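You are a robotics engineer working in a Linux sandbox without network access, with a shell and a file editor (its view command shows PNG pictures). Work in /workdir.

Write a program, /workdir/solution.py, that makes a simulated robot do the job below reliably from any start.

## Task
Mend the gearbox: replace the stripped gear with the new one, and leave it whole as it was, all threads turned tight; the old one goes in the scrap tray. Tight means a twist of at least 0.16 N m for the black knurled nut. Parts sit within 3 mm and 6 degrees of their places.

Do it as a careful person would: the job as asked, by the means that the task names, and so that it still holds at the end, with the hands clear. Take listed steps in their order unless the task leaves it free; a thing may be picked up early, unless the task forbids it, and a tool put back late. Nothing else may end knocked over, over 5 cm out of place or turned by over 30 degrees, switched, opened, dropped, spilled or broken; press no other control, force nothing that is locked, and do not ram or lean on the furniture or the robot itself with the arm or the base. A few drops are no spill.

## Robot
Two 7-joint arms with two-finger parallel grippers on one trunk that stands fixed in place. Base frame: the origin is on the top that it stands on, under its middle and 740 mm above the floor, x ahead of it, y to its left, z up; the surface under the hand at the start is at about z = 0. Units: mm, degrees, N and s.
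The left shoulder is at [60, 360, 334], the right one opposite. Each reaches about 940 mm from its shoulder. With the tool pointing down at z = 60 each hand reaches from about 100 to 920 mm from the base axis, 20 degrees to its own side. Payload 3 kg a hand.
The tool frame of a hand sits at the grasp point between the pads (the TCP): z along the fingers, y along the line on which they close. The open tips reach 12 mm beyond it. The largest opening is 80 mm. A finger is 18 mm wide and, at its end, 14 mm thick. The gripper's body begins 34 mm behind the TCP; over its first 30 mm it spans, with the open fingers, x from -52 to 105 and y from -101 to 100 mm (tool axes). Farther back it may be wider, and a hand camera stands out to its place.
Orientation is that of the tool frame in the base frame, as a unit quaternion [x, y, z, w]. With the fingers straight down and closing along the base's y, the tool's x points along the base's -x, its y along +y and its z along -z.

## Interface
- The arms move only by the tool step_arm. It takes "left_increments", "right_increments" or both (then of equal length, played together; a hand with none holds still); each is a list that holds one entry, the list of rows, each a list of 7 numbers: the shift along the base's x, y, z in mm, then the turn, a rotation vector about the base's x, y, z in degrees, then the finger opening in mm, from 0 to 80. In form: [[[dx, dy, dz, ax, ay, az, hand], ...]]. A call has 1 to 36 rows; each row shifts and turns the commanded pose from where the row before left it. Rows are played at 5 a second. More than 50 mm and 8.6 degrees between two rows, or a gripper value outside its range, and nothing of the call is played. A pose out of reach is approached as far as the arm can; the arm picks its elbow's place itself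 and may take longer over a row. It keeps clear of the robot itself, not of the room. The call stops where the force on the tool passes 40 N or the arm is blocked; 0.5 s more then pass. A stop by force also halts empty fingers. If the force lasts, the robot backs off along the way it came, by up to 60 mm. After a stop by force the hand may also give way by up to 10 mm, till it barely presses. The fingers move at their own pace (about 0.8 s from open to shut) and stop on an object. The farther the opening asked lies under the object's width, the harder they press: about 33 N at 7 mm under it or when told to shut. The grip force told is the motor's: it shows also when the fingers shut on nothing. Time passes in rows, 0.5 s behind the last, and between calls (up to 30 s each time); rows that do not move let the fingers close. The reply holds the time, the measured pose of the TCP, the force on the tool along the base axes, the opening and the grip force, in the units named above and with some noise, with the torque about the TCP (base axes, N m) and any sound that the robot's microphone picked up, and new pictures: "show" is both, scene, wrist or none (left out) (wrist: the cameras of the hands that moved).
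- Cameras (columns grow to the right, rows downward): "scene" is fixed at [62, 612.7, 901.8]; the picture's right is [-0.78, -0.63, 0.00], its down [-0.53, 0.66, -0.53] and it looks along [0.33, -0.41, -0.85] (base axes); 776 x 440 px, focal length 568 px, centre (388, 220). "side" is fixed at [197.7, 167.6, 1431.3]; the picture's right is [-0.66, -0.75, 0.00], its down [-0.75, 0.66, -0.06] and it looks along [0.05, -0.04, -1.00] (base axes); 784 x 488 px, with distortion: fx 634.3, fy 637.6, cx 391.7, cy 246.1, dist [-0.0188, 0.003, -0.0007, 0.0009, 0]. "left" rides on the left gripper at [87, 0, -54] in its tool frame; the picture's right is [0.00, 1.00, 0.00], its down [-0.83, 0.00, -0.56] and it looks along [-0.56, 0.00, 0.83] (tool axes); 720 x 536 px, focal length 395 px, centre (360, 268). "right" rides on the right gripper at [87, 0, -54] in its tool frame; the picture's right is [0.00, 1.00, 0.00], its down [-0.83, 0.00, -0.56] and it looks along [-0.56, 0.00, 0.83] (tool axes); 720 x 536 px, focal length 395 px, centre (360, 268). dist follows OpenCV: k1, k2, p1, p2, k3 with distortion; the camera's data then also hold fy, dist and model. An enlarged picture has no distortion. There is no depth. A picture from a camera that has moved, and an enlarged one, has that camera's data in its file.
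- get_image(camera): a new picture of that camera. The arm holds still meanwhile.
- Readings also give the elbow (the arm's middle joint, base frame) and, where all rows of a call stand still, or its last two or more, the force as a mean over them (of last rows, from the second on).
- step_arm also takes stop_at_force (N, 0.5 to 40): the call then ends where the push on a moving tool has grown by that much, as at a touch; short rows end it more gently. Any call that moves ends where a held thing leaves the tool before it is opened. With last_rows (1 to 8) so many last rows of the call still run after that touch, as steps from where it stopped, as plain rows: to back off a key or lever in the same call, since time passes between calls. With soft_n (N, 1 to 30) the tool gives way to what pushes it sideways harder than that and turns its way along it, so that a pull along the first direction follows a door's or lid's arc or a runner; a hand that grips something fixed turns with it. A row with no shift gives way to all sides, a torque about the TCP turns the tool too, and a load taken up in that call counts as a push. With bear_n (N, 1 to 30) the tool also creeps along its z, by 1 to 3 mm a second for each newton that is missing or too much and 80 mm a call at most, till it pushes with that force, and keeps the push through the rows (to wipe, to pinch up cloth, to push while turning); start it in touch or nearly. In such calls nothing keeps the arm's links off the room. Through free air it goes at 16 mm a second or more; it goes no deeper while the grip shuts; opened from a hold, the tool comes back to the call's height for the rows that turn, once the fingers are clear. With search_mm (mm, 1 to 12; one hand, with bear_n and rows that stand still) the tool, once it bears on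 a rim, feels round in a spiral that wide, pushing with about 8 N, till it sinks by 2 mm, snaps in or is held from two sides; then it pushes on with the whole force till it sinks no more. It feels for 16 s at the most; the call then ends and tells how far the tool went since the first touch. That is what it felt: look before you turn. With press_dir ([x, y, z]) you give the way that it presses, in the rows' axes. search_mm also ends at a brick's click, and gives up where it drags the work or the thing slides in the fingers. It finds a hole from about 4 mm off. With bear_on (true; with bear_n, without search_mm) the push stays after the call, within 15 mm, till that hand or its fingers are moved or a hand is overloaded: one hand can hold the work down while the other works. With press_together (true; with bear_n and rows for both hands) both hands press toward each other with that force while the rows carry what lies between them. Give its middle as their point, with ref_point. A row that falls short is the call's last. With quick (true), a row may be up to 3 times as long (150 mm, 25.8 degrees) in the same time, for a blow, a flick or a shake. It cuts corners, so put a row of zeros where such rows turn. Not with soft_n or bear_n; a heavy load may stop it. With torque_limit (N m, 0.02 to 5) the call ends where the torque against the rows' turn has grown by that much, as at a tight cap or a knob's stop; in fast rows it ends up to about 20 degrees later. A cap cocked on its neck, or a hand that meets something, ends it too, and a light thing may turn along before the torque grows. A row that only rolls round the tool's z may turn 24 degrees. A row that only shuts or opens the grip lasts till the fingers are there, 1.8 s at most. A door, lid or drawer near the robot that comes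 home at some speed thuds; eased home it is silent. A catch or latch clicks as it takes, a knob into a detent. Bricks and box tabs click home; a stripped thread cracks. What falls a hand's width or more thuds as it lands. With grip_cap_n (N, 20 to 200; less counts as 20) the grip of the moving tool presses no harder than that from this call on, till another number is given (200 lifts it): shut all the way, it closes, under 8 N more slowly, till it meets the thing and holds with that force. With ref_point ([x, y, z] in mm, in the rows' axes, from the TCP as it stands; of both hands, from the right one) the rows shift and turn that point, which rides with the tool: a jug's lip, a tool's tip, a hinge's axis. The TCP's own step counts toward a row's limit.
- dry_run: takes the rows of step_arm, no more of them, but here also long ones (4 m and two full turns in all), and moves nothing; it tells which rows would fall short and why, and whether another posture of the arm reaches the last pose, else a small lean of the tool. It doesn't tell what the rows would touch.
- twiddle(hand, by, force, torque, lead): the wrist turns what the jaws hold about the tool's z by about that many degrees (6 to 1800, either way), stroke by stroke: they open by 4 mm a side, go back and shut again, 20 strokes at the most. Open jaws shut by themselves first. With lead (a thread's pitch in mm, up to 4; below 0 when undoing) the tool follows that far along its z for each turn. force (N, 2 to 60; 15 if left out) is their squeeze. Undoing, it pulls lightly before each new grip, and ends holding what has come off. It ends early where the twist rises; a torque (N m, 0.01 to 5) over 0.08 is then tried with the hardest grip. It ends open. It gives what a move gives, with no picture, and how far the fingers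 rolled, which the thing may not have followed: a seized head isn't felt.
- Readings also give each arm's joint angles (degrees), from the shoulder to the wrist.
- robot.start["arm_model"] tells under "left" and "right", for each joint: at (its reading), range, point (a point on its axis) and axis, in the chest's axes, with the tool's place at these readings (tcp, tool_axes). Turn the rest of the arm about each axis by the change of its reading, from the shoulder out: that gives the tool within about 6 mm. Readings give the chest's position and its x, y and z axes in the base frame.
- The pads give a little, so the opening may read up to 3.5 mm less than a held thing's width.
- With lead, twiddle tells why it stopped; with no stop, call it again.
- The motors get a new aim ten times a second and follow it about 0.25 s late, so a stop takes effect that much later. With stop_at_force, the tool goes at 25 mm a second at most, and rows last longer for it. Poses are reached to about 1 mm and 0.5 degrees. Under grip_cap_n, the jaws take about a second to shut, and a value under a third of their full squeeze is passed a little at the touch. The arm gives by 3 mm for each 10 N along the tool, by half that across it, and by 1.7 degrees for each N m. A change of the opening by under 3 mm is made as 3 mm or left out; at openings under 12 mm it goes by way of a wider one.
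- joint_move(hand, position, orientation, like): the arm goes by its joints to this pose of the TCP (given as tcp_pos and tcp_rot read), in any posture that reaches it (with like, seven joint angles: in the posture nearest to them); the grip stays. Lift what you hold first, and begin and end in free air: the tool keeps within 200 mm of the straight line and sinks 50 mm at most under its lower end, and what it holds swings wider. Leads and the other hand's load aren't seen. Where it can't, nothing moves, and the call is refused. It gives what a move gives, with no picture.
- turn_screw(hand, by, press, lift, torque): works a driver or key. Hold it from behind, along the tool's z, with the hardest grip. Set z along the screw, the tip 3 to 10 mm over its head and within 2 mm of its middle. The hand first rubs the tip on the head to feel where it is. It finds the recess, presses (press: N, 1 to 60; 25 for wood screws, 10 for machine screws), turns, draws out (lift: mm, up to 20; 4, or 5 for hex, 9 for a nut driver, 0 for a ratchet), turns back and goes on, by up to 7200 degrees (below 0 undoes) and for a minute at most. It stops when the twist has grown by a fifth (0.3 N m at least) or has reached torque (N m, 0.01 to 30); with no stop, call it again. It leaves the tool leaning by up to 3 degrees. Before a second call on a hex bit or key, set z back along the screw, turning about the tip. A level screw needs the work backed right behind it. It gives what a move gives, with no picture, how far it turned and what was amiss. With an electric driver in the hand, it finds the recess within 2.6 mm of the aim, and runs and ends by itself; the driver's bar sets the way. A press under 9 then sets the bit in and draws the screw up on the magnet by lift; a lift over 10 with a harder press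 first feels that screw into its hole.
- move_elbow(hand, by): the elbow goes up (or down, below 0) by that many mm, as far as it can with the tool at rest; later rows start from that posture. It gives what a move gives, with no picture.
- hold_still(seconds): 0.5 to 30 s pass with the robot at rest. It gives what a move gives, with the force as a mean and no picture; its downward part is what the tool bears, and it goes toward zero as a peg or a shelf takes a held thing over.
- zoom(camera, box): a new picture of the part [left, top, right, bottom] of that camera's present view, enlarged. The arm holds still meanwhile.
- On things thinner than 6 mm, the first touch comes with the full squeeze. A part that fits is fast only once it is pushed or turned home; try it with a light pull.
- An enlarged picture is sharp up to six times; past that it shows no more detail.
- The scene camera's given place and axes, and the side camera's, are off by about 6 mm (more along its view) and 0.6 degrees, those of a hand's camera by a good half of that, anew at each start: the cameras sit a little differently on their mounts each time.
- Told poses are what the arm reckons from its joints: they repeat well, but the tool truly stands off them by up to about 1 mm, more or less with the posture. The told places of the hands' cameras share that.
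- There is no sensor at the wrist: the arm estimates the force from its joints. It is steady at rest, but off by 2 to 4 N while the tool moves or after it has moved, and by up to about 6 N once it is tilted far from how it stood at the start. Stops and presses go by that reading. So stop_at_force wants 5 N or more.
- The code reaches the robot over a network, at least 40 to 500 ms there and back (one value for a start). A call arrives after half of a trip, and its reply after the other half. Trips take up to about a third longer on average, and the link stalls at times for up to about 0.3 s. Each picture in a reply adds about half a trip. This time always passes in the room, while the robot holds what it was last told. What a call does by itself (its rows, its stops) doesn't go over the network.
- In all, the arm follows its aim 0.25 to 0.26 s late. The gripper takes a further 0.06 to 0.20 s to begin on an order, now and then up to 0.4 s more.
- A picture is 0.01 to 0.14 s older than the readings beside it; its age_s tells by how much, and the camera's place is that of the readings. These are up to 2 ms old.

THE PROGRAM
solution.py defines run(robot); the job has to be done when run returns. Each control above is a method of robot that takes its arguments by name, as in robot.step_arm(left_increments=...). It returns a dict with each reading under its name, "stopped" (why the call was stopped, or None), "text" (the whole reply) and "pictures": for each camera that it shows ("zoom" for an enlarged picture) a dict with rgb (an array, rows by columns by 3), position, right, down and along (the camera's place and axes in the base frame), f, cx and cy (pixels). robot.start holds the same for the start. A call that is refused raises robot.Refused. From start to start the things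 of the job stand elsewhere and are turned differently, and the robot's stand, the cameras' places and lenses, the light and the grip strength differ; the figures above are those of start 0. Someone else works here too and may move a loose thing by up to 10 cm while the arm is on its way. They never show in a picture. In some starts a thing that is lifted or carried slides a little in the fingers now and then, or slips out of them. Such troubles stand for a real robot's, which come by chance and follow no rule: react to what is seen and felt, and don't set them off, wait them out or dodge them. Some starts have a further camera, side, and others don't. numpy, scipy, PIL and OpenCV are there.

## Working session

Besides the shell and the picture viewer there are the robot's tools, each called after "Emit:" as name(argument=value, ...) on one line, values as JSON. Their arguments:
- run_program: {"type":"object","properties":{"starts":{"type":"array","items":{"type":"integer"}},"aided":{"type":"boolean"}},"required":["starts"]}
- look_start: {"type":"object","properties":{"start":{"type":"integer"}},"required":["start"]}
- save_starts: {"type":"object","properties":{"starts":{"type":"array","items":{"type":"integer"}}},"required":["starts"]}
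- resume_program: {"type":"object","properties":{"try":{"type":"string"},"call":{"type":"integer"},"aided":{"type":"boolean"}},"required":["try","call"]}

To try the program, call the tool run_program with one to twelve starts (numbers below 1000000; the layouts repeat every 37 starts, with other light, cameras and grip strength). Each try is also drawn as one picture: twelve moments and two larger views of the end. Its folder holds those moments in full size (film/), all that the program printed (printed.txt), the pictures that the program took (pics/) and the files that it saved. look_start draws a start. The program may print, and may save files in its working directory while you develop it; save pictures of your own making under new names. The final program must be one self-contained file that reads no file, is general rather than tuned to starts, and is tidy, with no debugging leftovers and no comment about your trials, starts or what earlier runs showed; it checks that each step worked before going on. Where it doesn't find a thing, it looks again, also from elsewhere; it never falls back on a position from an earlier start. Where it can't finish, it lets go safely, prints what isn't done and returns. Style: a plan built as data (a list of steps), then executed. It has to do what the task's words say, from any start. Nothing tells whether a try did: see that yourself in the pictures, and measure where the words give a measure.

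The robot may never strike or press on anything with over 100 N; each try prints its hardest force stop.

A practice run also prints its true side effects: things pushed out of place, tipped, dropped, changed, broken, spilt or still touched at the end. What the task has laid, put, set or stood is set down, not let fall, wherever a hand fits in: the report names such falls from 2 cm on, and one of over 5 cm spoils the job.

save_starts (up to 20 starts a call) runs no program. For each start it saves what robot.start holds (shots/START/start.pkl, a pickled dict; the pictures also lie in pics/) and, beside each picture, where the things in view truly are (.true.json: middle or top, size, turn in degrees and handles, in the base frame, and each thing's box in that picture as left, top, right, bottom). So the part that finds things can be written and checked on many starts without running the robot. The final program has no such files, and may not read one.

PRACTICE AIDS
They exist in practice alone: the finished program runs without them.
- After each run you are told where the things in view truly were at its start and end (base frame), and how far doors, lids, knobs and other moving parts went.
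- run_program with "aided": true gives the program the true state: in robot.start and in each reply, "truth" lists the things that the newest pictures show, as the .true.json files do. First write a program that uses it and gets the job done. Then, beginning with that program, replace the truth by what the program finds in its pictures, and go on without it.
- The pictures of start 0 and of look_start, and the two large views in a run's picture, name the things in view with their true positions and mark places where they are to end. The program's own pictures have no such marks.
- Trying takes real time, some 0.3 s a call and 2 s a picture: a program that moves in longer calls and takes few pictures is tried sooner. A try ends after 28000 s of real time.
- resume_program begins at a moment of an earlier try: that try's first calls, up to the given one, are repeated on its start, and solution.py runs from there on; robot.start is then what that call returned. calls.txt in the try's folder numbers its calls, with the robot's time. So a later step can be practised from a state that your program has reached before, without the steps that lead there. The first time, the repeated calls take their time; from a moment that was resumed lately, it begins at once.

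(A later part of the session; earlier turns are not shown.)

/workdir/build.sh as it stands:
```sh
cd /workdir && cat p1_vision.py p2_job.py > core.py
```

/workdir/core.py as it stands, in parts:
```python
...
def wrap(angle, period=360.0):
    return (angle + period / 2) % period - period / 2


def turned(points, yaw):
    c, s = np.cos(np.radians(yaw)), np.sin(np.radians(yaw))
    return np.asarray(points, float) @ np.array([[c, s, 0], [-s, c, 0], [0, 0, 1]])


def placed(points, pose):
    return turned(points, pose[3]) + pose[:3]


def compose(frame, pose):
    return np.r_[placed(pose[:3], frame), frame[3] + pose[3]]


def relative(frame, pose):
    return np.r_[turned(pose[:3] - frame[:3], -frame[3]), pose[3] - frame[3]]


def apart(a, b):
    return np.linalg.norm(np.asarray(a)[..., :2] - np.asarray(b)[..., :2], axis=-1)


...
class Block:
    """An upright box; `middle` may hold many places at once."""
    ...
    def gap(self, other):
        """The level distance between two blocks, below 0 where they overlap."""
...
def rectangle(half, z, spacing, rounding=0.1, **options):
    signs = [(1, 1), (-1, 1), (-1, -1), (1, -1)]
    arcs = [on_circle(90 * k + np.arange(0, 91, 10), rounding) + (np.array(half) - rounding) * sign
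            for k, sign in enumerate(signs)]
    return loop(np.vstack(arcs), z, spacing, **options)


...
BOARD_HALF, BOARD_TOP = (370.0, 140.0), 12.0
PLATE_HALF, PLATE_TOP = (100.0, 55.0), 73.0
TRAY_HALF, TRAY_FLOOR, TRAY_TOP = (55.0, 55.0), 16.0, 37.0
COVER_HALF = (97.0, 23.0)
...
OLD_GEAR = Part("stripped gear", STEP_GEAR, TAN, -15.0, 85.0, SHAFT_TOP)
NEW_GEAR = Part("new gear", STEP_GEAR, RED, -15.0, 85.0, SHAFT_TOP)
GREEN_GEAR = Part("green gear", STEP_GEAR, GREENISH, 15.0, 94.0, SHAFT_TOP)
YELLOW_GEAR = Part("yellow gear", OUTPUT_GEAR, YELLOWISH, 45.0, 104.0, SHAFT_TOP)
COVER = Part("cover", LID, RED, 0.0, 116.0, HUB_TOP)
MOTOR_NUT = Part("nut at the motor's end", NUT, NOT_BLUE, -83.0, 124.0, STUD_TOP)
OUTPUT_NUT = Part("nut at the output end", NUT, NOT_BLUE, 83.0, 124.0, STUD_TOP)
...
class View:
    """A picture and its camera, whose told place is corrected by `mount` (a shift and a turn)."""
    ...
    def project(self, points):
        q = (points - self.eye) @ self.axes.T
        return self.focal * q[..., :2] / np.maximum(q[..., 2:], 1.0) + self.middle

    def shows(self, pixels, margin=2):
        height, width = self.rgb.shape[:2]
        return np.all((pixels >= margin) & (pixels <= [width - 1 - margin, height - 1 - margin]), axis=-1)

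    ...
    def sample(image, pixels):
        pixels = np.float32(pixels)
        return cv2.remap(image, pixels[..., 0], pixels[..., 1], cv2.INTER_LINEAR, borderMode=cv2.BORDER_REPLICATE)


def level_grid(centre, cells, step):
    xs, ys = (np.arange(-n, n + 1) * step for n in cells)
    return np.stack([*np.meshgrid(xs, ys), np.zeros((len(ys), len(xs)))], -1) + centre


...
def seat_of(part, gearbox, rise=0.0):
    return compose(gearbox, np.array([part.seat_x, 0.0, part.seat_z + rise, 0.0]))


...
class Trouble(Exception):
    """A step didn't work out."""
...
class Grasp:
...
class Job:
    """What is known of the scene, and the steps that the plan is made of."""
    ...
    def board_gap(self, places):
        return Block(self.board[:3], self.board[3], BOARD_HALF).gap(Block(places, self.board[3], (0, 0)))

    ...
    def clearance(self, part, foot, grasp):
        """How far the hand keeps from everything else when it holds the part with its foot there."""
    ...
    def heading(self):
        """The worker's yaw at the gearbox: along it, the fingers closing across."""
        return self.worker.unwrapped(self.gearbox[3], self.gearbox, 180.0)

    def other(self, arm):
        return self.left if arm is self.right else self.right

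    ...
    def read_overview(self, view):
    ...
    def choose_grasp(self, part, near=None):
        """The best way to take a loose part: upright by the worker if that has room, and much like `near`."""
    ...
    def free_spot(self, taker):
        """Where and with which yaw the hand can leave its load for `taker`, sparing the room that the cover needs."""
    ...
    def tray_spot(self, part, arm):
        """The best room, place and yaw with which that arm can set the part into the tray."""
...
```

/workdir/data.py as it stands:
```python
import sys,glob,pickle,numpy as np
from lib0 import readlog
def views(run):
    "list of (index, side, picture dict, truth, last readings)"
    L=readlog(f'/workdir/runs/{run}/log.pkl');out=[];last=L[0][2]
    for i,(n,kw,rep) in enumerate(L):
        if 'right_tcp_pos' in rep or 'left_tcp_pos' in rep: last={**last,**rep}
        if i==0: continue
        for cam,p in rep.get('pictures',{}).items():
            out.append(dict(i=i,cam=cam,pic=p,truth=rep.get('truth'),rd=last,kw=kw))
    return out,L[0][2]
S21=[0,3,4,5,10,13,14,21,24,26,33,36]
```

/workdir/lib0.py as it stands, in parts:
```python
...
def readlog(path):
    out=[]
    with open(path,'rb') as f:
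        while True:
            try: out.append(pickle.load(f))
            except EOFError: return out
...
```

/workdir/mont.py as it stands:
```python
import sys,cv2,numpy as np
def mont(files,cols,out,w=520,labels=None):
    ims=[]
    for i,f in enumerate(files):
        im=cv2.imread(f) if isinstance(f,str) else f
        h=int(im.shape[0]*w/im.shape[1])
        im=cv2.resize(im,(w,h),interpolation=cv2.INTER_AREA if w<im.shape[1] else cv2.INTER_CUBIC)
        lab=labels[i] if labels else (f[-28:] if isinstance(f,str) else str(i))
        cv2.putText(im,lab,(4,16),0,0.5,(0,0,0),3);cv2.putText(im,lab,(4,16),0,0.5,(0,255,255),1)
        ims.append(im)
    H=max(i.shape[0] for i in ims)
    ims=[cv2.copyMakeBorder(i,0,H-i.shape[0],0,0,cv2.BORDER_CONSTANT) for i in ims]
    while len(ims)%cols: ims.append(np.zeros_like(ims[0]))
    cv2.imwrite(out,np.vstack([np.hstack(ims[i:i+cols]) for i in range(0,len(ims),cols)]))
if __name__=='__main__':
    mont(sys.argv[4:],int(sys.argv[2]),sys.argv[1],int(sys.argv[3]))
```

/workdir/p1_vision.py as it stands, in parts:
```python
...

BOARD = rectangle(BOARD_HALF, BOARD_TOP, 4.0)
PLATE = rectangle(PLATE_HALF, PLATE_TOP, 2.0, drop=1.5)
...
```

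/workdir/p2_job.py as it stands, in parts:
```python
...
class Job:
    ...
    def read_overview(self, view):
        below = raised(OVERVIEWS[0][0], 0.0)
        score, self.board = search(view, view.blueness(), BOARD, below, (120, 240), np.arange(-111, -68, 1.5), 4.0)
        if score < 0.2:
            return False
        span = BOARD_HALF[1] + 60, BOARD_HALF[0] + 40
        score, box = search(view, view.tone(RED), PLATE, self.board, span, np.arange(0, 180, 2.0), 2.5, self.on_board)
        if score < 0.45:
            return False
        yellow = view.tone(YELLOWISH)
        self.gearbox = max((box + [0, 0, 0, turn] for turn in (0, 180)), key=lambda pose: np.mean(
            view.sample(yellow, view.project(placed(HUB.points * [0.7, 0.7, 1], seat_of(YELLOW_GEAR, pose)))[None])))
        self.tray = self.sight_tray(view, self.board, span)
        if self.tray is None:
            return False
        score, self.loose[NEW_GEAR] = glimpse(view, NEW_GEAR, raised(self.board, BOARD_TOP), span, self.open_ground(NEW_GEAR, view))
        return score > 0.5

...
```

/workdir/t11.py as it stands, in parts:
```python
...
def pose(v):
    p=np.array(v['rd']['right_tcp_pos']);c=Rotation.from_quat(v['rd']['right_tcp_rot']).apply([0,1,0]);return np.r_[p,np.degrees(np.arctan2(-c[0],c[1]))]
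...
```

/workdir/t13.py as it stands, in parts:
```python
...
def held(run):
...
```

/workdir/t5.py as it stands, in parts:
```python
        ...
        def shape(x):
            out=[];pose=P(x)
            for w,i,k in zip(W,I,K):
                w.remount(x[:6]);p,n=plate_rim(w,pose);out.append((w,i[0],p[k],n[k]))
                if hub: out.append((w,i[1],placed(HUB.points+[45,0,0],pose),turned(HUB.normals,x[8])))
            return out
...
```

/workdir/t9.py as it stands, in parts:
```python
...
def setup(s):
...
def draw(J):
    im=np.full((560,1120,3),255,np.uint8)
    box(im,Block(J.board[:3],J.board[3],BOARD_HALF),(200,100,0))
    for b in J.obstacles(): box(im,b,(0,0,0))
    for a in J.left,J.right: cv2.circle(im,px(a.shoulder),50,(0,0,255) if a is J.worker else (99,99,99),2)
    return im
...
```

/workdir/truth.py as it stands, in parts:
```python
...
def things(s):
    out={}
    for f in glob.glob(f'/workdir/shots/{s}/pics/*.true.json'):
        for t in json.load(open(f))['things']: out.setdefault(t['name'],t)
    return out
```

View /workdir/runs/027_start88/film.png

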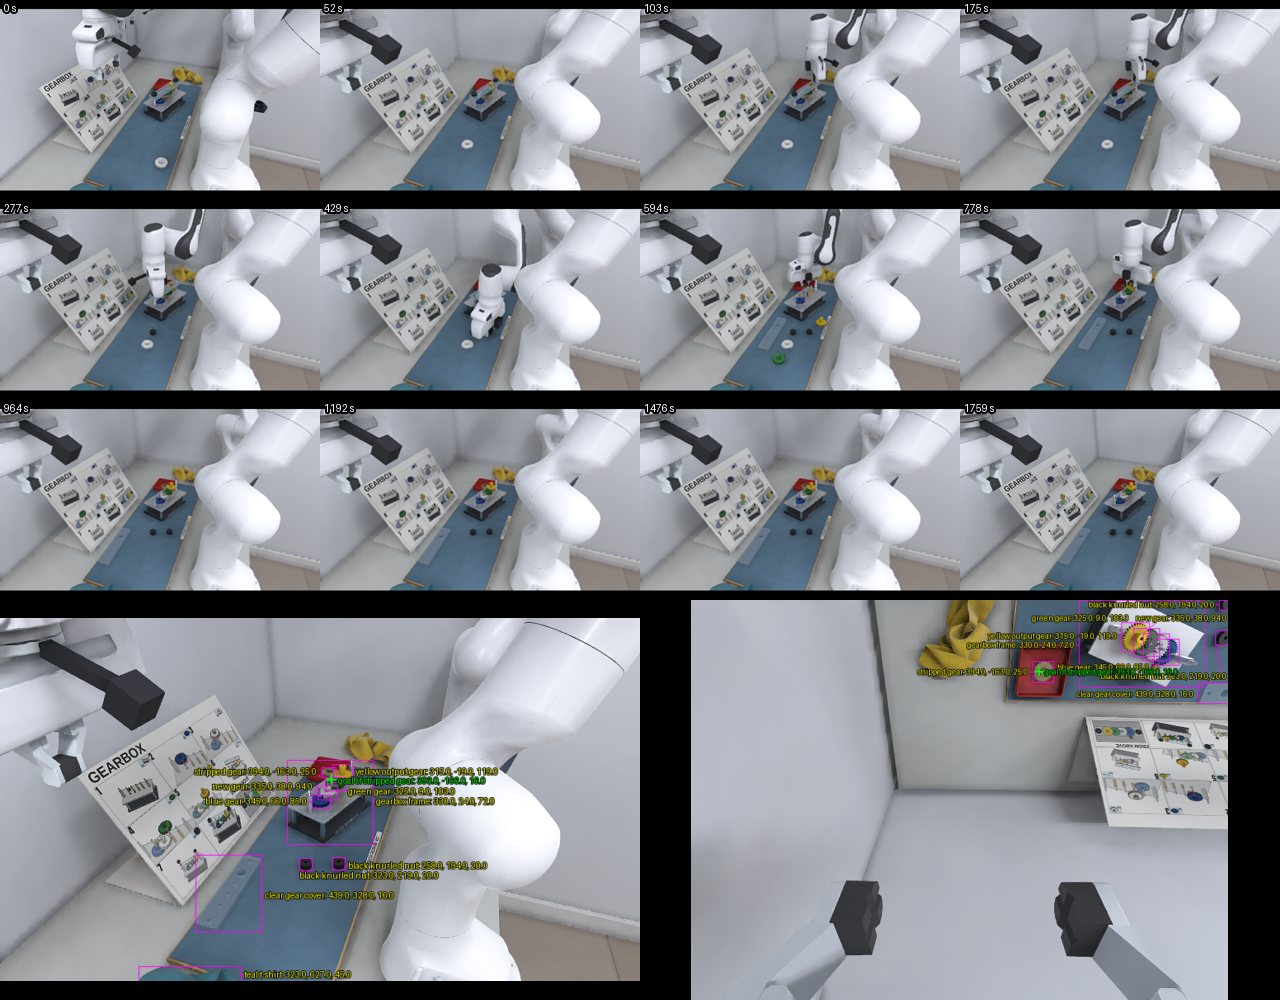

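```bash
cd /workdir && cat t16.py truth.py; python3 - <<'E'
import json
for s in (0,14):
    T=json.load(open(f'/workdir/shots/{s}/pics/000_side.true.json'))
    for t in (T if isinstance(T,list) else T.get('things',T)):
        if any(k in str(t.get('name')) for k in('leaflet','frame','cloth','shirt','board')): print({k:v for k,v in t.items() if k in('name','centre','middle','size','yaw','turn')})
E
cat > t26.py <<'E'
import glob,sys,numpy as np
from lib0 import readlog
from core import *
np.set_printoptions(precision=0,suppress=True,linewidth=200)
H={'new gear':(24,24),'green gear':(24,24),'yellow output gear':(24,24),'stripped gear':(24,24),'clear gear cover':COVER_HALF,'black knurled nut':(13.5,13.5),'gearbox frame':PLATE_HALF,'scrap tray':TRAY_HALF}
for d in sorted(glob.glob('runs/02[4-9]_*')+glob.glob('runs/0[3-9]?_*')):
    try: L=readlog(d+'/log.pkl')
    except: continue
    last={};board=None;op=80
    for i,(n,kw,rep) in enumerate(L):
        T=rep.get('truth')
        if not T: continue
        cur={}
        for t in T:
            c=t.get('centre') or t.get('middle')
            if t['name']=='gearbox repair kit board': board=np.r_[c,t['yaw']]
            if t['name'] in H and c: cur.setdefault(t['name'],[]).append(np.r_[c,t['yaw']])
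        for nme,ps in cur.items():
            for p in ps:
                if nme in last and len(ps)==len(last[nme]) and (nme!='black knurled nut' or len(ps)==2):
                    q=min(last[nme],key=lambda q:np.linalg.norm(q[:3]-p[:3]))
                    if apart(p,q)>12 and abs(p[2]-q[2])<3 and p[2]<80:
                        B=Block(p[:3],p[3] if 'cover' in nme else 0,H[nme])
                        gaps={k[:9]:int(B.gap(Block(o[:3],o[3] if H[k][0]>30 else 0,H[k]))) for k,os in {**last,**cur}.items() for o in os if o is not p and (o[2]<40 or k=='gearbox frame')}
                        print(d[5:],i,nme,'d',int(apart(p,q)),'dyaw',p[3]-q[3],p[:2],'edge',board is not None and int(Block(board[:3],board[3],BOARD_HALF).gap(Block(p[:3],board[3],(0,0)))),sorted(gaps.items(),key=lambda x:x[1])[:2])
        for k,v in cur.items():
            if k!='black knurled nut' or len(v)==2: last[k]=v
E
python3 t26.py
```

```text
import sys
from data import *
L=readlog(f'runs/{sys.argv[1]}/log.pkl');name=sys.argv[2];last=None
for i,(n,kw,rep) in enumerate(L):
    for t in rep.get('truth') or []:
        if t['name']==name:
            c=np.round(t['centre'],1)
            if last is None or np.abs(c-last).max()>1.5: print(i,n,c,t['yaw'],t['tilt'])
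            last=c
import json,glob,numpy as np
def things(s):
    out={}
    for f in glob.glob(f'/workdir/shots/{s}/pics/*.true.json'):
        for t in json.load(open(f))['things']: out.setdefault(t['name'],t)
    return out
{'name': 'gearbox frame', 'centre': [377.0, 104.0, 72.0], 'size': [200.0, 110.0, 121.0], 'yaw': -70.0}
{'name': 'gearbox repair leaflet', 'centre': [618.0, 189.0, 133.0], 'size': [420.0, 193.0, 265.0], 'yaw': -89.0}
{'name': 'gearbox repair kit board', 'centre': [350.0, 150.0, 6.0], 'size': [740.0, 280.0, 12.0], 'yaw': -90.0}
{'name': 'gearbox frame', 'centre': [330.0, 25.0, 72.0], 'size': [200.0, 110.0, 121.0], 'yaw': -109.0}
{'name': 'gearbox repair leaflet', 'centre': [605.0, 176.0, 133.0], 'size': [420.0, 193.0, 265.0], 'yaw': -91.0}
{'name': 'teal t-shirt', 'centre': [323.0, 627.0, 45.0]}
024_start13 312 clear gear cover d 96 dyaw -7.0 [280. 187.] edge -93 [('gearbox f', 93), ('black knu', 127)]
024_start29 365 yellow output gear d 49 dyaw 0.0 [ 239. -116.] edge -44 [('gearbox f', 36), ('scrap tra', 79)]
026_start40 322 black knurled nut d 97 dyaw -21.0 [ 350. -114.] edge -108 [('scrap tra', 106), ('stripped ', 136)]
026_start42 272 new gear d 84 dyaw 3.0 [418. 361.] edge -44 [('yellow ou', 78), ('black knu', 125)]
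026_start45 230 new gear d 95 dyaw -2.0 [289. 152.] edge -87 [('clear gea', 22), ('yellow ou', 99)]
026_start47 245 new gear d 74 dyaw 0.0 [270. 265.] edge -85 [('clear gea', 56), ('gearbox f', 116)]
027_start53 21 new gear d 88 dyaw -8.0 [287. 243.] edge -110 [('gearbox f', 154), ('scrap tra', 419)]
027_start55 400 clear gear cover d 61 dyaw -2.0 [287. -64.] edge -94 [('gearbox f', 2), ('black knu', 80)]
027_start58 268 yellow output gear d 63 dyaw 2.0 [ 327. -136.] edge -123 [('scrap tra', 14), ('stripped ', 45)]
027_start59 346 clear gear cover d 63 dyaw -1.0 [412. 299.] edge -61 [('black knu', 19), ('gearbox f', 98)]
027_start88 331 clear gear cover d 93 dyaw 0.0 [439. 328.] edge -28 [('black knu', 81), ('gearbox f', 123)]
```

```bash
cd /workdir && grep "free_spot  ->\|choose_grasp  ->\|fit_mount\|read_overview  \|glimpse new" runs/027_start57/trace.txt | cut -c1-200; ls runs/027_start57/pics | head -3; cp runs/027_start57/film/11_*.png v/a.png; python3 - <<'E'
from truth import things
import numpy as np
o=[]
for s in range(37):
    T=things(s)
    if 'gearbox repair leaflet' in T and 'gearbox repair kit board' in T:
        l,b=T['gearbox repair leaflet'],T['gearbox repair kit board']
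        from core import *
        B=np.r_[b['centre'],b['yaw']];Lf=np.r_[l['centre'],l['yaw']]
        ends=[relative(B,np.r_[placed([e*210,-96.5,0],Lf),0]) for e in(-1,1)]
        o.append([s,*[round(e[0]) for e in ends],*[round(e[1]-140) for e in ends]])
print(o)
E
```

```text
   3    4.2    glimpse new gear [338. 146.  12.] (200.00, 410.00) -> (0.82, [226. 136.  12.   0.])
   3    4.2   read_overview  -> True
   3    4.2   choose_grasp  -> <right y0 p0>
  15   24.0      fit_mount ([335.8 105.   -2.3 261.8], [341.9 101.4  -1.  261.5], [332.3  99.1  -1.1 261.6], [336.  104.8   0.  261.7], [336.  104.5  -0.1 262. ], [336.  104.9  -0.9 261.9]) True -> ([
  77  151.2   free_spot  -> ([279.7 -71.6  12. ], 76.50)
 147  295.7   free_spot  -> ([310.4 281.3  12. ], 256.50)
 164  330.9   free_spot  -> ([381.4 323.2  12. ], 121.50)
 181  363.9   free_spot  -> ([454.6 -27.   12. ], 16.50)
000_left.json
000_left.png
000_right.json
[[0, -247, 173, 28, 35], [1, -206, 214, 25, 18], [3, -242, 177, 35, 57], [4, -206, 214, 28, 28], [5, -156, 264, 45, 38], [6, -208, 212, 36, 21], [9, -170, 249, 57, 35], [10, -246, 174, 32, 32], [13, -227, 193, 41, 41], [17, -189, 231, 35, 49], [18, -216, 203, 53, 31], [19, -115, 304, 35, 72], [22, -161, 259, 49, 42], [23, -288, 132, 31, 16], [24, -209, 211, 17, 32], [27, -184, 236, 38, 30], [28, -192, 228, 28, 50], [29, -169, 251, 32, 32], [35, -170, 250, 39, 32]]
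```

View /workdir/runs/027_start57/film.png

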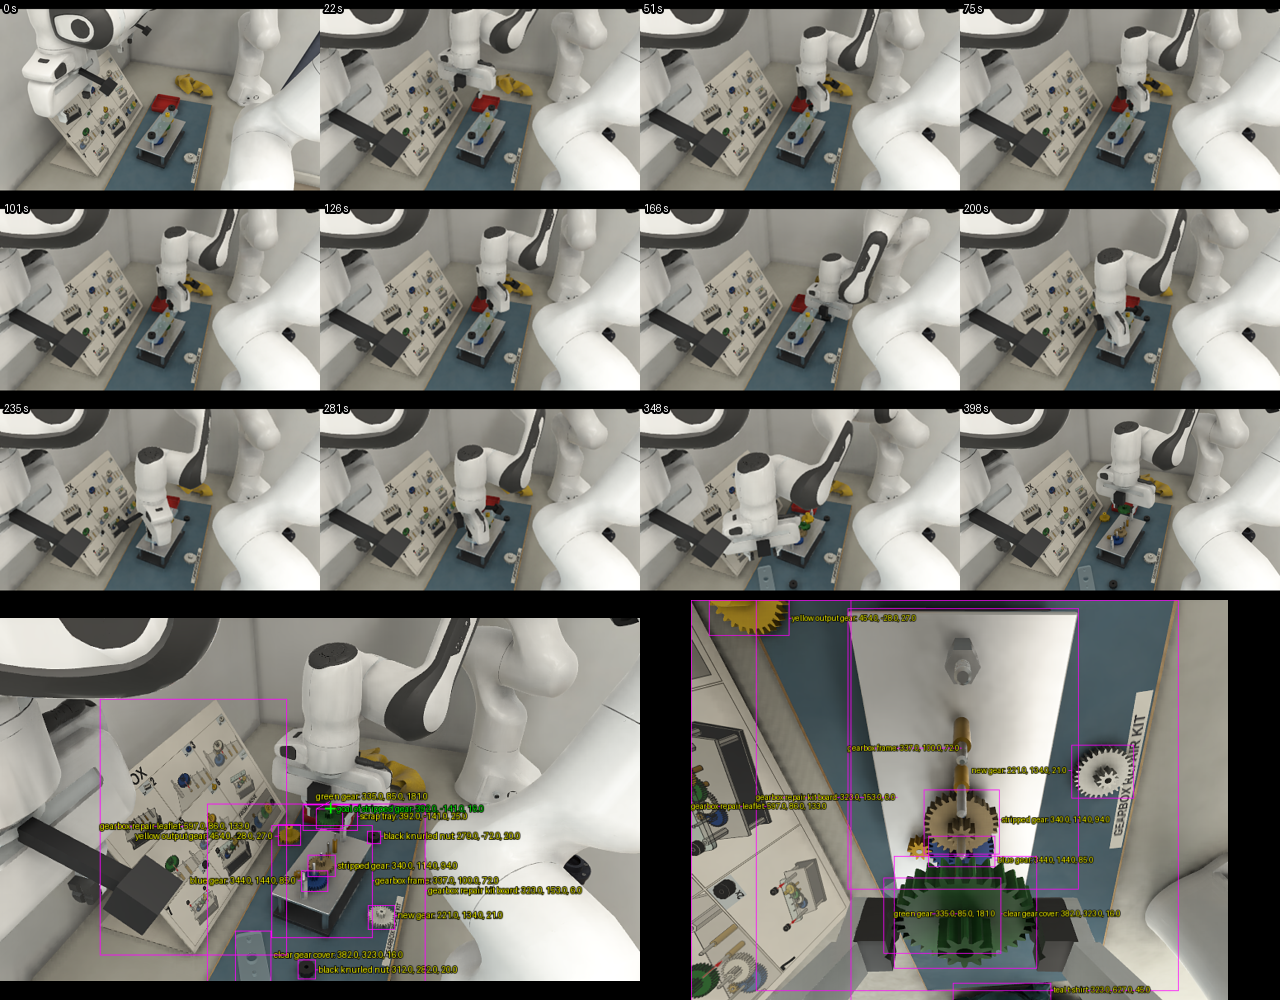

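```bash
cd /workdir && cat > t27.py <<'E'
import glob,sys,numpy as np,re
from lib0 import readlog
from core import *
from truth import things
np.set_printoptions(precision=1,suppress=True,linewidth=200)
class R: pass
from multiprocessing import Pool
def one(d):
    L=readlog(d+'/log.pkl');r=R();r.start=L[0][2];J=Job(r)
    T={}
    for n,kw,rep in L[:8]:
        for t in rep.get('truth') or []: T.setdefault(t['name'],t)
    pic=L[3][2]['pictures']['right'];V=View(pic,np.zeros(6));J.read_overview(V)
    def P(n): t=T[n];return np.r_[(t.get('centre') or t['top'])[:2],0,t['yaw']]
    e=lambda a,b,per:np.r_[(a-b)[:2],wrap(a[3]-b[3],per)]
    return d[5:],'board',e(J.board,P('gearbox repair kit board'),180),'box',e(J.gearbox,P('gearbox frame'),360),'tray',e(J.tray,P('scrap'),90),'gear',e(J.loose[NEW_GEAR],P('new gear'),1)[:2]
with Pool(4) as p:
    for o in p.map(one,sorted(glob.glob('runs/02[67]_*'))): print(*o)
E
python3 t27.py
```

```text
026_start37 board [4.  4.  1.5] box [2.  2.5 0. ] tray [2. 3. 0.] gear [0. 1.]
026_start39 board [ 7. -8.  0.] box [-3.5  2.5  1. ] tray [-5.  5. -3.] gear [-3.  3.]
026_start40 board [  1.  -13.    1.5] box [-4.5 -0.5  0. ] tray [-3.  1.  3.] gear [-4. -2.]
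026_start42 board [ 10.  -12.    0.5] box [-3. -1.  0.] tray [-3.  0. -1.] gear [-2. -2.]
026_start43 board [ 10.  -12.   -0.5] box [-0.5  0.5 -1. ] tray [-4.  5. -2.] gear [ 1. -2.]
026_start44 board [  9.  -12.   -0.5] box [-3.  -2.5  0. ] tray [-4.  2. -2.] gear [-2. -2.]
026_start45 board [11. -1.  1.] box [6.  0.5 1. ] tray [5. 3. 1.] gear [7. 0.]
026_start47 board [2.  2.  0.5] box [-0.5  3.5  0. ] tray [-2.  2. -1.] gear [0. 2.]
026_start48 board [11. -8.  0.] box [ 1.  3. -1.] tray [-2. 11.  0.] gear [ 2. -1.]
026_start49 board [ 0.  -1.   0.5] box [ 0.  -0.5  1. ] tray [-3.  1. -1.] gear [-1.  1.]
026_start51 board [ 10. -15.   0.] box [-2. -1. -1.] tray [-5.  4.  0.] gear [-1. -7.]
026_start52 board [  6. -20.   0.] box [-3.5 -7.   0. ] tray [-5. -1.  0.] gear [-3. -8.]
027_start53 board [5.  2.  0.5] box [3.5 0.5 1. ] tray [4. 1. 2.] gear [4. 3.]
027_start55 board [-1. -6.  0.] box [-5.5 -2.   1. ] tray [-5. -2. -3.] gear [-5. -2.]
027_start56 board [10. -9.  1.] box [1.  3.5 0. ] tray [0. 7. 0.] gear [1. 2.]
027_start57 board [15.  -7.   0.5] box [5. 1. 0.] tray [ 4.  5. -1.] gear [5. 2.]
027_start58 board [ 15.  -16.   -0.5] box [ 3. -1.  0.] tray [ 1. 10.  1.] gear [ 6. -5.]
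027_start59 board [-3.  -1.   0.5] box [-6. -1.  0.] tray [-4. -1. -1.] gear [-4.  3.]
027_start60 board [-3.  5.  0.] box [-5.5  2.5 -2. ] tray [-9.  4.  0.] gear [-6.  5.]
027_start63 board [2. 3. 1.] box [-2.5  4.  -1. ] tray [-2.  7.  1.] gear [-2.  3.]
027_start74 board [12. -8.  0.] box [2.5 0.5 0. ] tray [0. 7. 0.] gear [ 2. -1.]
027_start76 board [11. -8.  0.] box [-2.   2.5  1. ] tray [-3.  3. -3.] gear [1. 1.]
027_start80 board [10.  -8.  -0.5] box [-0.5  2.   1. ] tray [ 0.  5. -2.] gear [-1.  0.]
027_start88 board [10. -7.  0.] box [-2.   4.5 -1. ] tray [-5.  6.  0.] gear [1. 3.]
```

```bash
cd /workdir && cat > t28.py <<'E'
import numpy as np,cv2
from lib0 import readlog
from core import *
from mont import mont
ims=[]
for d in ('027_start57','027_start88'):
    L=readlog('runs/'+d+'/log.pkl');T={}
    for n,kw,rep in L[:8]:
        for t in rep.get('truth') or []: T.setdefault(t['name'],t)
    b=T['gearbox repair kit board'];B=np.r_[b['centre'][:2],12,b['yaw']]
    V=View(L[3][2]['pictures']['right'],np.zeros(6))
    G=placed(level_grid(np.zeros(3),(480,260),1.0),B)[::-1]
    px=V.project(G);im=(V.sample(V.rgb,px)*V.shows(px)[...,None]).astype(np.uint8)[...,::-1].copy()
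    cv2.rectangle(im,(480-370,260-140),(480+370,260+140),(0,0,255),1);ims.append(im)
mont(ims,1,'v/m.png',961)
E
python3 t28.py
```

```text
(no output)
```

View /workdir/v/m.png

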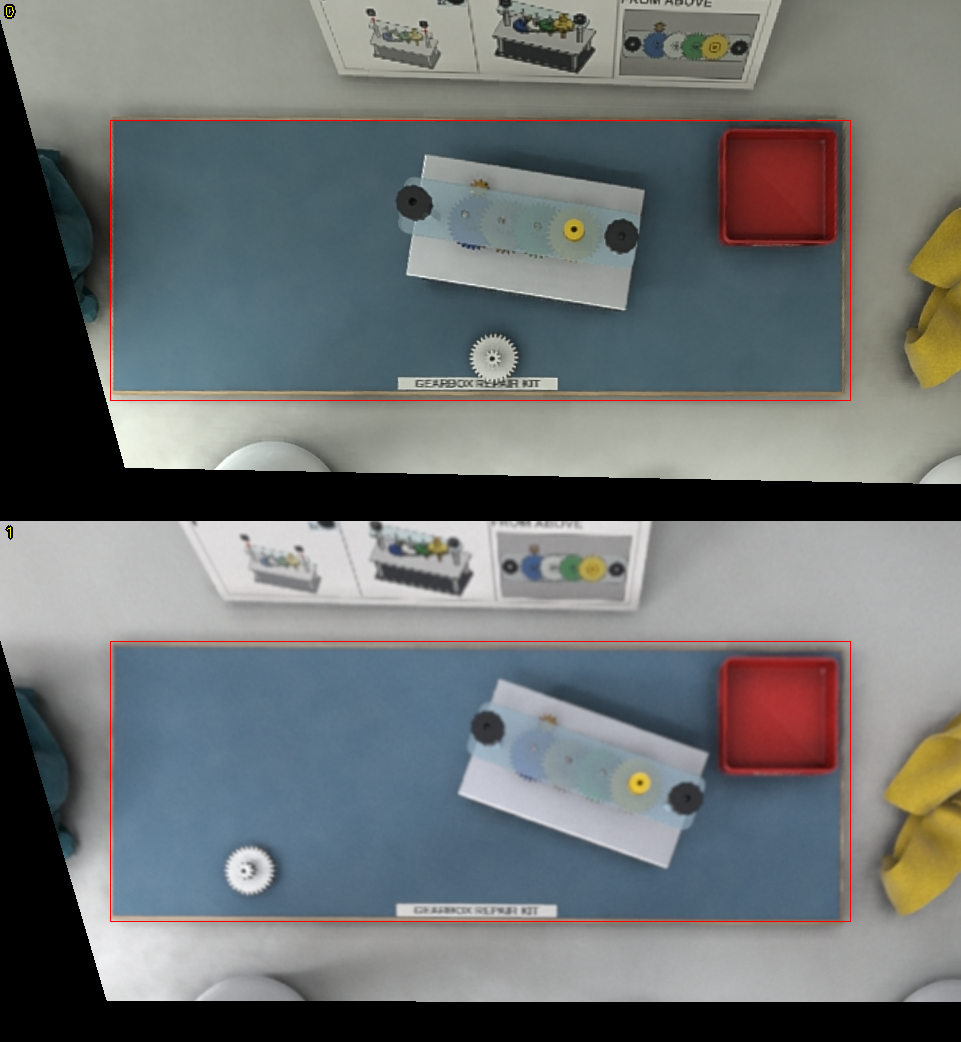

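```bash
cd /workdir && sed -i 's/^BOARD = rectangle(BOARD_HALF, BOARD_TOP, 4.0)/MAT = rectangle(np.subtract(BOARD_HALF, 4.5), BOARD_TOP, 4.0)/' p1_vision.py && sed -i 's/view.blueness(), BOARD, below/view.blueness(), MAT, below/' p2_job.py && sh build.sh && python3 t27.py | cut -c1-70; python3 - <<'E'
from t9 import *
np.set_printoptions(precision=0,suppress=True,linewidth=200)
A=[]
for s in range(37):
    J=setup(s);T=things(s)
    A.append(np.r_[J.board[[0,1,3]],relative(J.board,J.gearbox)[[0,1,3]],relative(J.board,J.loose[NEW_GEAR])[:2],J.gearbox[:2],J.loose[NEW_GEAR][:2]])
A=np.array(A);print(A.min(0));print(A.max(0));print(A.std(0));print(A[:12])
E
```

```text
026_start37 board [4.  0.  1.5] box [2. 1. 0.] tray [2. 3. 0.] gear [0
026_start39 board [-5.  0.  0.] box [-5.5  3.   1. ] tray [-5.  5. -3.
026_start40 board [-3. -1.  0.] box [-3.5 -1.   0. ] tray [-3.  1.  3.
026_start42 board [-2.  -4.   0.5] box [-2.5 -3.   0. ] tray [-3.  0. 
026_start43 board [-2.   0.  -0.5] box [-2.5  0.  -1. ] tray [-4.  5. 
026_start44 board [-3.  -4.  -0.5] box [-2.5 -2.   0. ] tray [-4.  2. 
026_start45 board [7. 3. 1.] box [ 7.  -0.5  1. ] tray [5. 3. 1.] gear
026_start47 board [2.  2.  0.5] box [-0.5  3.5  0. ] tray [-2.  2. -1.
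026_start48 board [-1. -8.  0.] box [-1.  3. -1.] tray [-2. 11.  0.] g
026_start49 board [0.  7.  0.5] box [0. 0. 1.] tray [-3.  1. -1.] gear
026_start51 board [ -2. -15.   0.] box [-1.5 -1.  -1. ] tray [-5.  4. 
026_start52 board [-6. -8.  0.] box [-3.  -7.5  0. ] tray [-5. -1.  0.
027_start53 board [5.  2.  0.5] box [3.5 0.5 1. ] tray [4. 1. 2.] gear
027_start55 board [-5.   2.   1.5] box [-4.5 -1.5  1. ] tray [-5. -2. 
027_start56 board [2. 3. 1.] box [0.5 3.  0. ] tray [0. 7. 0.] gear [1
027_start57 board [3.  1.  0.5] box [3.  1.5 0. ] tray [ 4.  5. -1.] g
027_start58 board [  7. -12.   1.] box [ 5. -2.  0.] tray [ 1. 10.  1.
027_start59 board [-3.  -1.   0.5] box [-6. -1.  0.] tray [-4. -1. -1.
027_start60 board [-7.  5.  0.] box [-4.5  2.5 -2. ] tray [-9.  4.  0.
027_start63 board [-2.  7.  1.] box [-1.5  3.  -1. ] tray [-2.  7.  1.
027_start74 board [0. 0. 0.] box [0.5 1.  0. ] tray [0. 7. 0.] gear [ 
027_start76 board [3. 0. 0.] box [-2.5  3.   1. ] tray [-3.  3. -3.] g
027_start80 board [ 2.   0.  -0.5] box [-1.   2.5  1. ] tray [ 0.  5. 
027_start88 board [-2.  1.  0.] box [-1.5  5.  -1. ] tray [-5.  6.  0.
[ 305.  -53.  -95. -168.  -55.  -48. -288. -124.  254. -102.  221.  -24.]
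[352. 153. -87. 104.  64.  39.  36. -46. 411. 172. 302. 415.]
[12. 58.  2. 68. 31. 20. 98. 22. 33. 74. 19. 96.]
[[ 351.  150.  -90.   46.   26.   20. -265. -109.  377.  104.  242.  415.]
 [ 338.   25.  -90.   -2.  -30.  -16. -258. -110.  308.   27.  228.  283.]
 [ 335.  110.  -87.   54.   16.   36. -165.  -77.  353.   57.  249.  271.]
 [ 326.    7.  -93. -168.   59.    5.   36.  -88.  393.  172.  236.  -24.]
 [ 344.   11.  -90.  -35.  -12.    5.  -30. -122.  332.   46.  222.   41.]
 [ 327.   46.  -89.   76.   -2.   39. -244.  -99.  326.  -30.  224.  288.]
 [ 343.   26.  -88.  -30.   25.    7. -231.  -82.  367.   56.  253.  254.]
 [ 345.  110.  -88.   72.    5.  -26. -128. -104.  352.   38.  236.  234.]
 [ 339.   11.  -91.   88.   46.    4.  -48.  -75.  384.  -78.  265.   60.]
 [ 336.   49.  -87.   34.  -34.  -19. -242.  -65.  303.   13.  258.  287.]
 [ 328.   40.  -89.   18.  -55.   -5. -139.  -53.  273.   21.  272.  178.]
 [ 347.   30.  -90.   91.  -15.   29. -243. -121.  332.  -61.  226.  273.]]
```

```bash
cd /workdir && nproc && cat > mc.py <<'E'
# Monte Carlo of the planner on random layouts
import pickle,time,sys,cv2,collections
from core import *
from t9 import R,draw,mont
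from multiprocessing import Pool
cv2.setNumThreads(1)
np.set_printoptions(precision=0,suppress=True,linewidth=200)
START=pickle.load(open('/workdir/shots/0/start.pkl','rb'))
def corners(b): return np.array([b.middle+turned([x*b.half[0],y*b.half[1],0],b.yaw) for x in(-1,1) for y in(-1,1)])
def layout(seed):
    g=np.random.default_rng(seed);r=R();r.start=START;J=Job(r);U=g.uniform
    J.board=np.r_[U(305,352),U(-53,153),0,U(-94,-86)];J.tray=compose(J.board,np.r_[295,65,0,0.])
    while 1:
        J.gearbox=compose(J.board,np.r_[U(-170,104),U(-55,64),0,np.clip(g.normal(0,20),-48,45)]);B=Block(J.gearbox[:3],J.gearbox[3],PLATE_HALF)
        n=compose(J.board,np.r_[U(-290,36),U(-124,-46),12,U(0,360)])
        if -105<J.gearbox[1]<175 and J.gearbox[0]>254 and n[0]>220 and J.board_gap(corners(B)).max()<0 and B.gap(Block(J.tray[:3],J.tray[3],TRAY_HALF))>10 and B.gap(Block(n[:3],J.gearbox[3],(24,24)))>8: break
    J.loose[NEW_GEAR]=n;J.worker=J.arm=max(J.left,J.right,key=J.stud_reach)
    return J,g
def moved(J,part,g,count):
    p0=J.loose[part];out=[]
    for _ in range(200):
        p=p0+np.r_[turned([g.uniform(45,100),0,0],g.uniform(0,360)),g.normal(0,6)]
        B=Block(p[:3],p[3] if part is COVER else J.board[3],part.shape.half)
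        oth=[Block(J.tray[:3],J.tray[3],TRAY_HALF),Block(J.gearbox[:3],J.gearbox[3],PLATE_HALF)]+[Block(q[:3],q[3],o.shape.half) for o,q in J.loose.items() if o is not part]
        gaps=J.board_gap(corners(B))
        if (gaps.max()>0 if p0[2]>5 else gaps.min()<0) or min(B.gap(o) for o in oth)<2: continue
        J.loose[part]=p;G=J.choose_grasp(part)
        if G is None and hasattr(J,'choose_drag'): out.append((part.name,'drag' if J.choose_drag(part) else 'none',p))
        else: out.append((part.name,'none' if G is None else 'tight' if J.clearance(part,p[:3],G)<1 else 'ok' if G.arm is J.worker and not G.pitch else 'lean',p))
        if len(out)==count: break
    J.loose[part]=p0;return out
def plan(s):
    J,g=layout(s);o=[J.worker.side[0]];M=[];bad=None
    try:
        G=J.choose_grasp(NEW_GEAR);p=J.loose[NEW_GEAR]
        if G is None: raise Trouble('no grasp of the new gear')
        if G.pitch or G.arm is not J.worker:
            M+=moved(J,NEW_GEAR,g,3)
            a=J.arm=G.arm;a.pitch=G.pitch;a.pose=np.r_[p[:3],G.yaw];del J.loose[NEW_GEAR];J.load=NEW_GEAR;J.held=np.r_[0,0,0,p[3]-G.yaw]
            f,y=J.free_spot(J.worker);J.loose[NEW_GEAR]=np.r_[f,y+J.held[3]]
        a=J.arm=J.worker;a.pitch=0
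        for part in (OUTPUT_NUT,MOTOR_NUT,COVER,YELLOW_GEAR,GREEN_GEAR):
            a.pose=np.r_[seat_of(part,J.gearbox)[:3],J.heading()];J.load=part;del J.mounted[part];J.held=np.r_[0,0,0,J.gearbox[3]-a.pose[3]-part.shape.hold_phase]
            f,y=J.free_spot(a);o.append((part.name,int(J.clearance(part,f,Grasp(a,y,0.))),f[2]));J.loose[part]=np.r_[f,y+J.held[3]]
        im=draw(J)
        if max(J.tray_spot(OLD_GEAR,a)[0],J.tray_spot(OLD_GEAR,J.other(a))[0])<-3: raise Trouble('tray')
        for part in (NEW_GEAR,GREEN_GEAR,YELLOW_GEAR,COVER,MOTOR_NUT,OUTPUT_NUT):
            G=J.choose_grasp(part)
            if G is None: raise Trouble('no grasp of '+part.name)
            if G.arm is not a or G.pitch: o.append(('again',0,12))
            M+=moved(J,part,g,4);del J.loose[part]
    except Trouble as e: bad=str(e);im=draw(J)
    return s,bad,o,M,im[40:460,80:1040]
if __name__=='__main__':
    t=time.time()
    with Pool(4) as P: out=P.map(plan,range(int(sys.argv[1]),int(sys.argv[2])),1)
    print(collections.Counter(b for _,b,*_ in out),[s for s,b,*_ in out if b],'%.0f s'%(time.time()-t))
    sp=[x for _,_,o,*_ in out for x in o[1:]]
    print('on table',collections.Counter(n for n,c,z in sp if z<5),'tight<8',collections.Counter(n for n,c,z in sp if c<8))
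    C=collections.Counter((n,k) for *_,M,_ in out for n,k,p in M)
    for n in sorted({n for n,k in C}): print(n,{k:v for (m,k),v in C.items() if m==n})
    B=[(s,im) for s,b,_,_,im in out if b][:16] or [(s,im) for s,b,_,_,im in out][:16]
    mont([im for _,im in B],4,'v/m.png',480,[str(s) for s,_ in B])
    pickle.dump([x[:4] for x in out],open('v/mc.pkl','wb'))
E
OMP_NUM_THREADS=1 python3 mc.py 0 200
```

```text
2
Still running in the background as job /tmp/bash_jobs.1000/5a91f86a33ff (pid 6596).
```

```bash
cd /workdir && awk '$1>=400 && $1<=411' runs/027_start56/trace.txt | cut -c1-170; echo; awk '$1>=405 && $1<=414' runs/027_start63/trace.txt | cut -c1-170; python3 t16.py 027_start56 "gearbox frame"
```

```text
 400  871.7    . l step [0. 0. 0. 0.] p [315.9, 5.8, 140.2] F [-2.5, 2.3, 6.2] Mz 0.17 op 25.8   
 400  871.7   twist_till_slipping nut at the motor's end
 401  871.7    sight nut at the motor's end [315.8   6.6 124.1 292.1] True -> (0.79, [314.8   7.  124.1 294.7])
 402  873.2    . l step [  0.   0.  -0. -15.] p [315.5, 6.1, 140.2] F [-2.9, 4.8, 3.4] Mz 0.19 op 25.5   
 403  873.2    sight nut at the motor's end [315.6   6.9 124.  277.3] True -> (0.77, [314.7   7.6 124.  280.3])
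 404  874.7    . l step [  0.   0.  -0. -15.] p [315.0, 6.3, 140.1] F [-5.6, 5.4, 4.8] Mz 0.33 op 25.8   
 405  874.7    sight nut at the motor's end [315.3   7.2 124.1 262.5] True -> (0.80, [315.2   8.4 124.1 269.6])
 406  876.7    . l step [  0.   0.  -0. -15.] p [314.1, 5.7, 140.3] F [-4.5, 2.8, 4.0] Mz 0.34 op 26.2   
 407  876.7    sight nut at the motor's end [314.8   6.3 123.9 247.1] True -> (0.76, [314.5   9.1 123.9 259.5])
 408  878.2    . l step [  0.   0.  -0. -15.] p [313.2, 4.8, 140.3] F [-8.5, 2.0, 2.7] Mz 0.08 op 26.0   
 409  878.2    sight nut at the motor's end [313.8   5.2 124.3 231.9] True -> (0.84, [314.7   9.8 124.3 230.7])
 410  879.7    . l step [  0.   0.  -0. -15.] p [313.6, 5.9, 140.2] F [-1.0, 3.3, 0.8] Mz 0.08 op 25.8   after the stop); the commanded pose is now the measured one 
 410  879.7    TROUBLE in twist_till_slipping : stopped in row 2 (left hand): the force on the tool passed its limit at 40 N (the readings are from after the stop); the c
 410  879.7  recover 
 411  881.2   . l step [0. 0. 0. 0.] p [313.8, 5.2, 140.2] F [0.7, 1.3, -0.4] Mz 0.02 op 29.7   

 405  889.1    . l step [  0.   0.  -0. -15.] p [284.7, 22.5, 140.0] F [-1.6, 0.5, -0.4] Mz 0.01 op 25.8   
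 406  889.1    sight nut at the motor's end [283.4  23.7 124.4 271.6] True -> (0.75, [284.2  23.8 124.4 273.7])
 407  890.7    . l step [  0.   0.  -0. -15.] p [284.4, 23.0, 139.9] F [-1.2, 6.2, 0.2] Mz -0.07 op 25.8   
 408  890.7    sight nut at the motor's end [283.1  24.4 124.2 256.7] True -> (0.76, [283.9  24.3 124.2 258.4])
 409  892.3    . l step [  0.   0.  -0. -15.] p [284.0, 23.2, 139.9] F [-3.7, 2.7, 0.5] Mz 0.22 op 25.5   
 410  892.3    sight nut at the motor's end [283.1  24.6 124.4 241.9] True -> (0.78, [283.9  24.8 124.4 245.6])
 411  893.9    . l step [  0.   0.  -0. -15.] p [283.4, 23.2, 140.0] F [-8.0, 3.7, 2.1] Mz 0.16 op 25.8   
 412  893.9    sight nut at the motor's end [282.6  24.8 124.2 227.1] True -> (0.81, [283.8  25.7 124.2 235.7])
 413  895.5    . l step [  0.   0.  -0. -15.] p [282.6, 23.4, 140.1] F [-1.4, 3.2, -0.6] Mz 0.2 op 26.3   after the stop); the commanded pose is now the measured one 
 413  895.5    TROUBLE in twist_till_slipping : stopped in row 2 (left hand): the force on the tool passed its limit at 40 N (the readings are from after the stop); the c
 413  895.5  recover 
 414  896.9   . l step [0. 0. 0. 0.] p [282.5, 23.6, 140.0] F [-0.7, 0.8, -1.1] Mz 0.13 op 30.2   
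0 start [348. -72.  72.] -68.0 0
```

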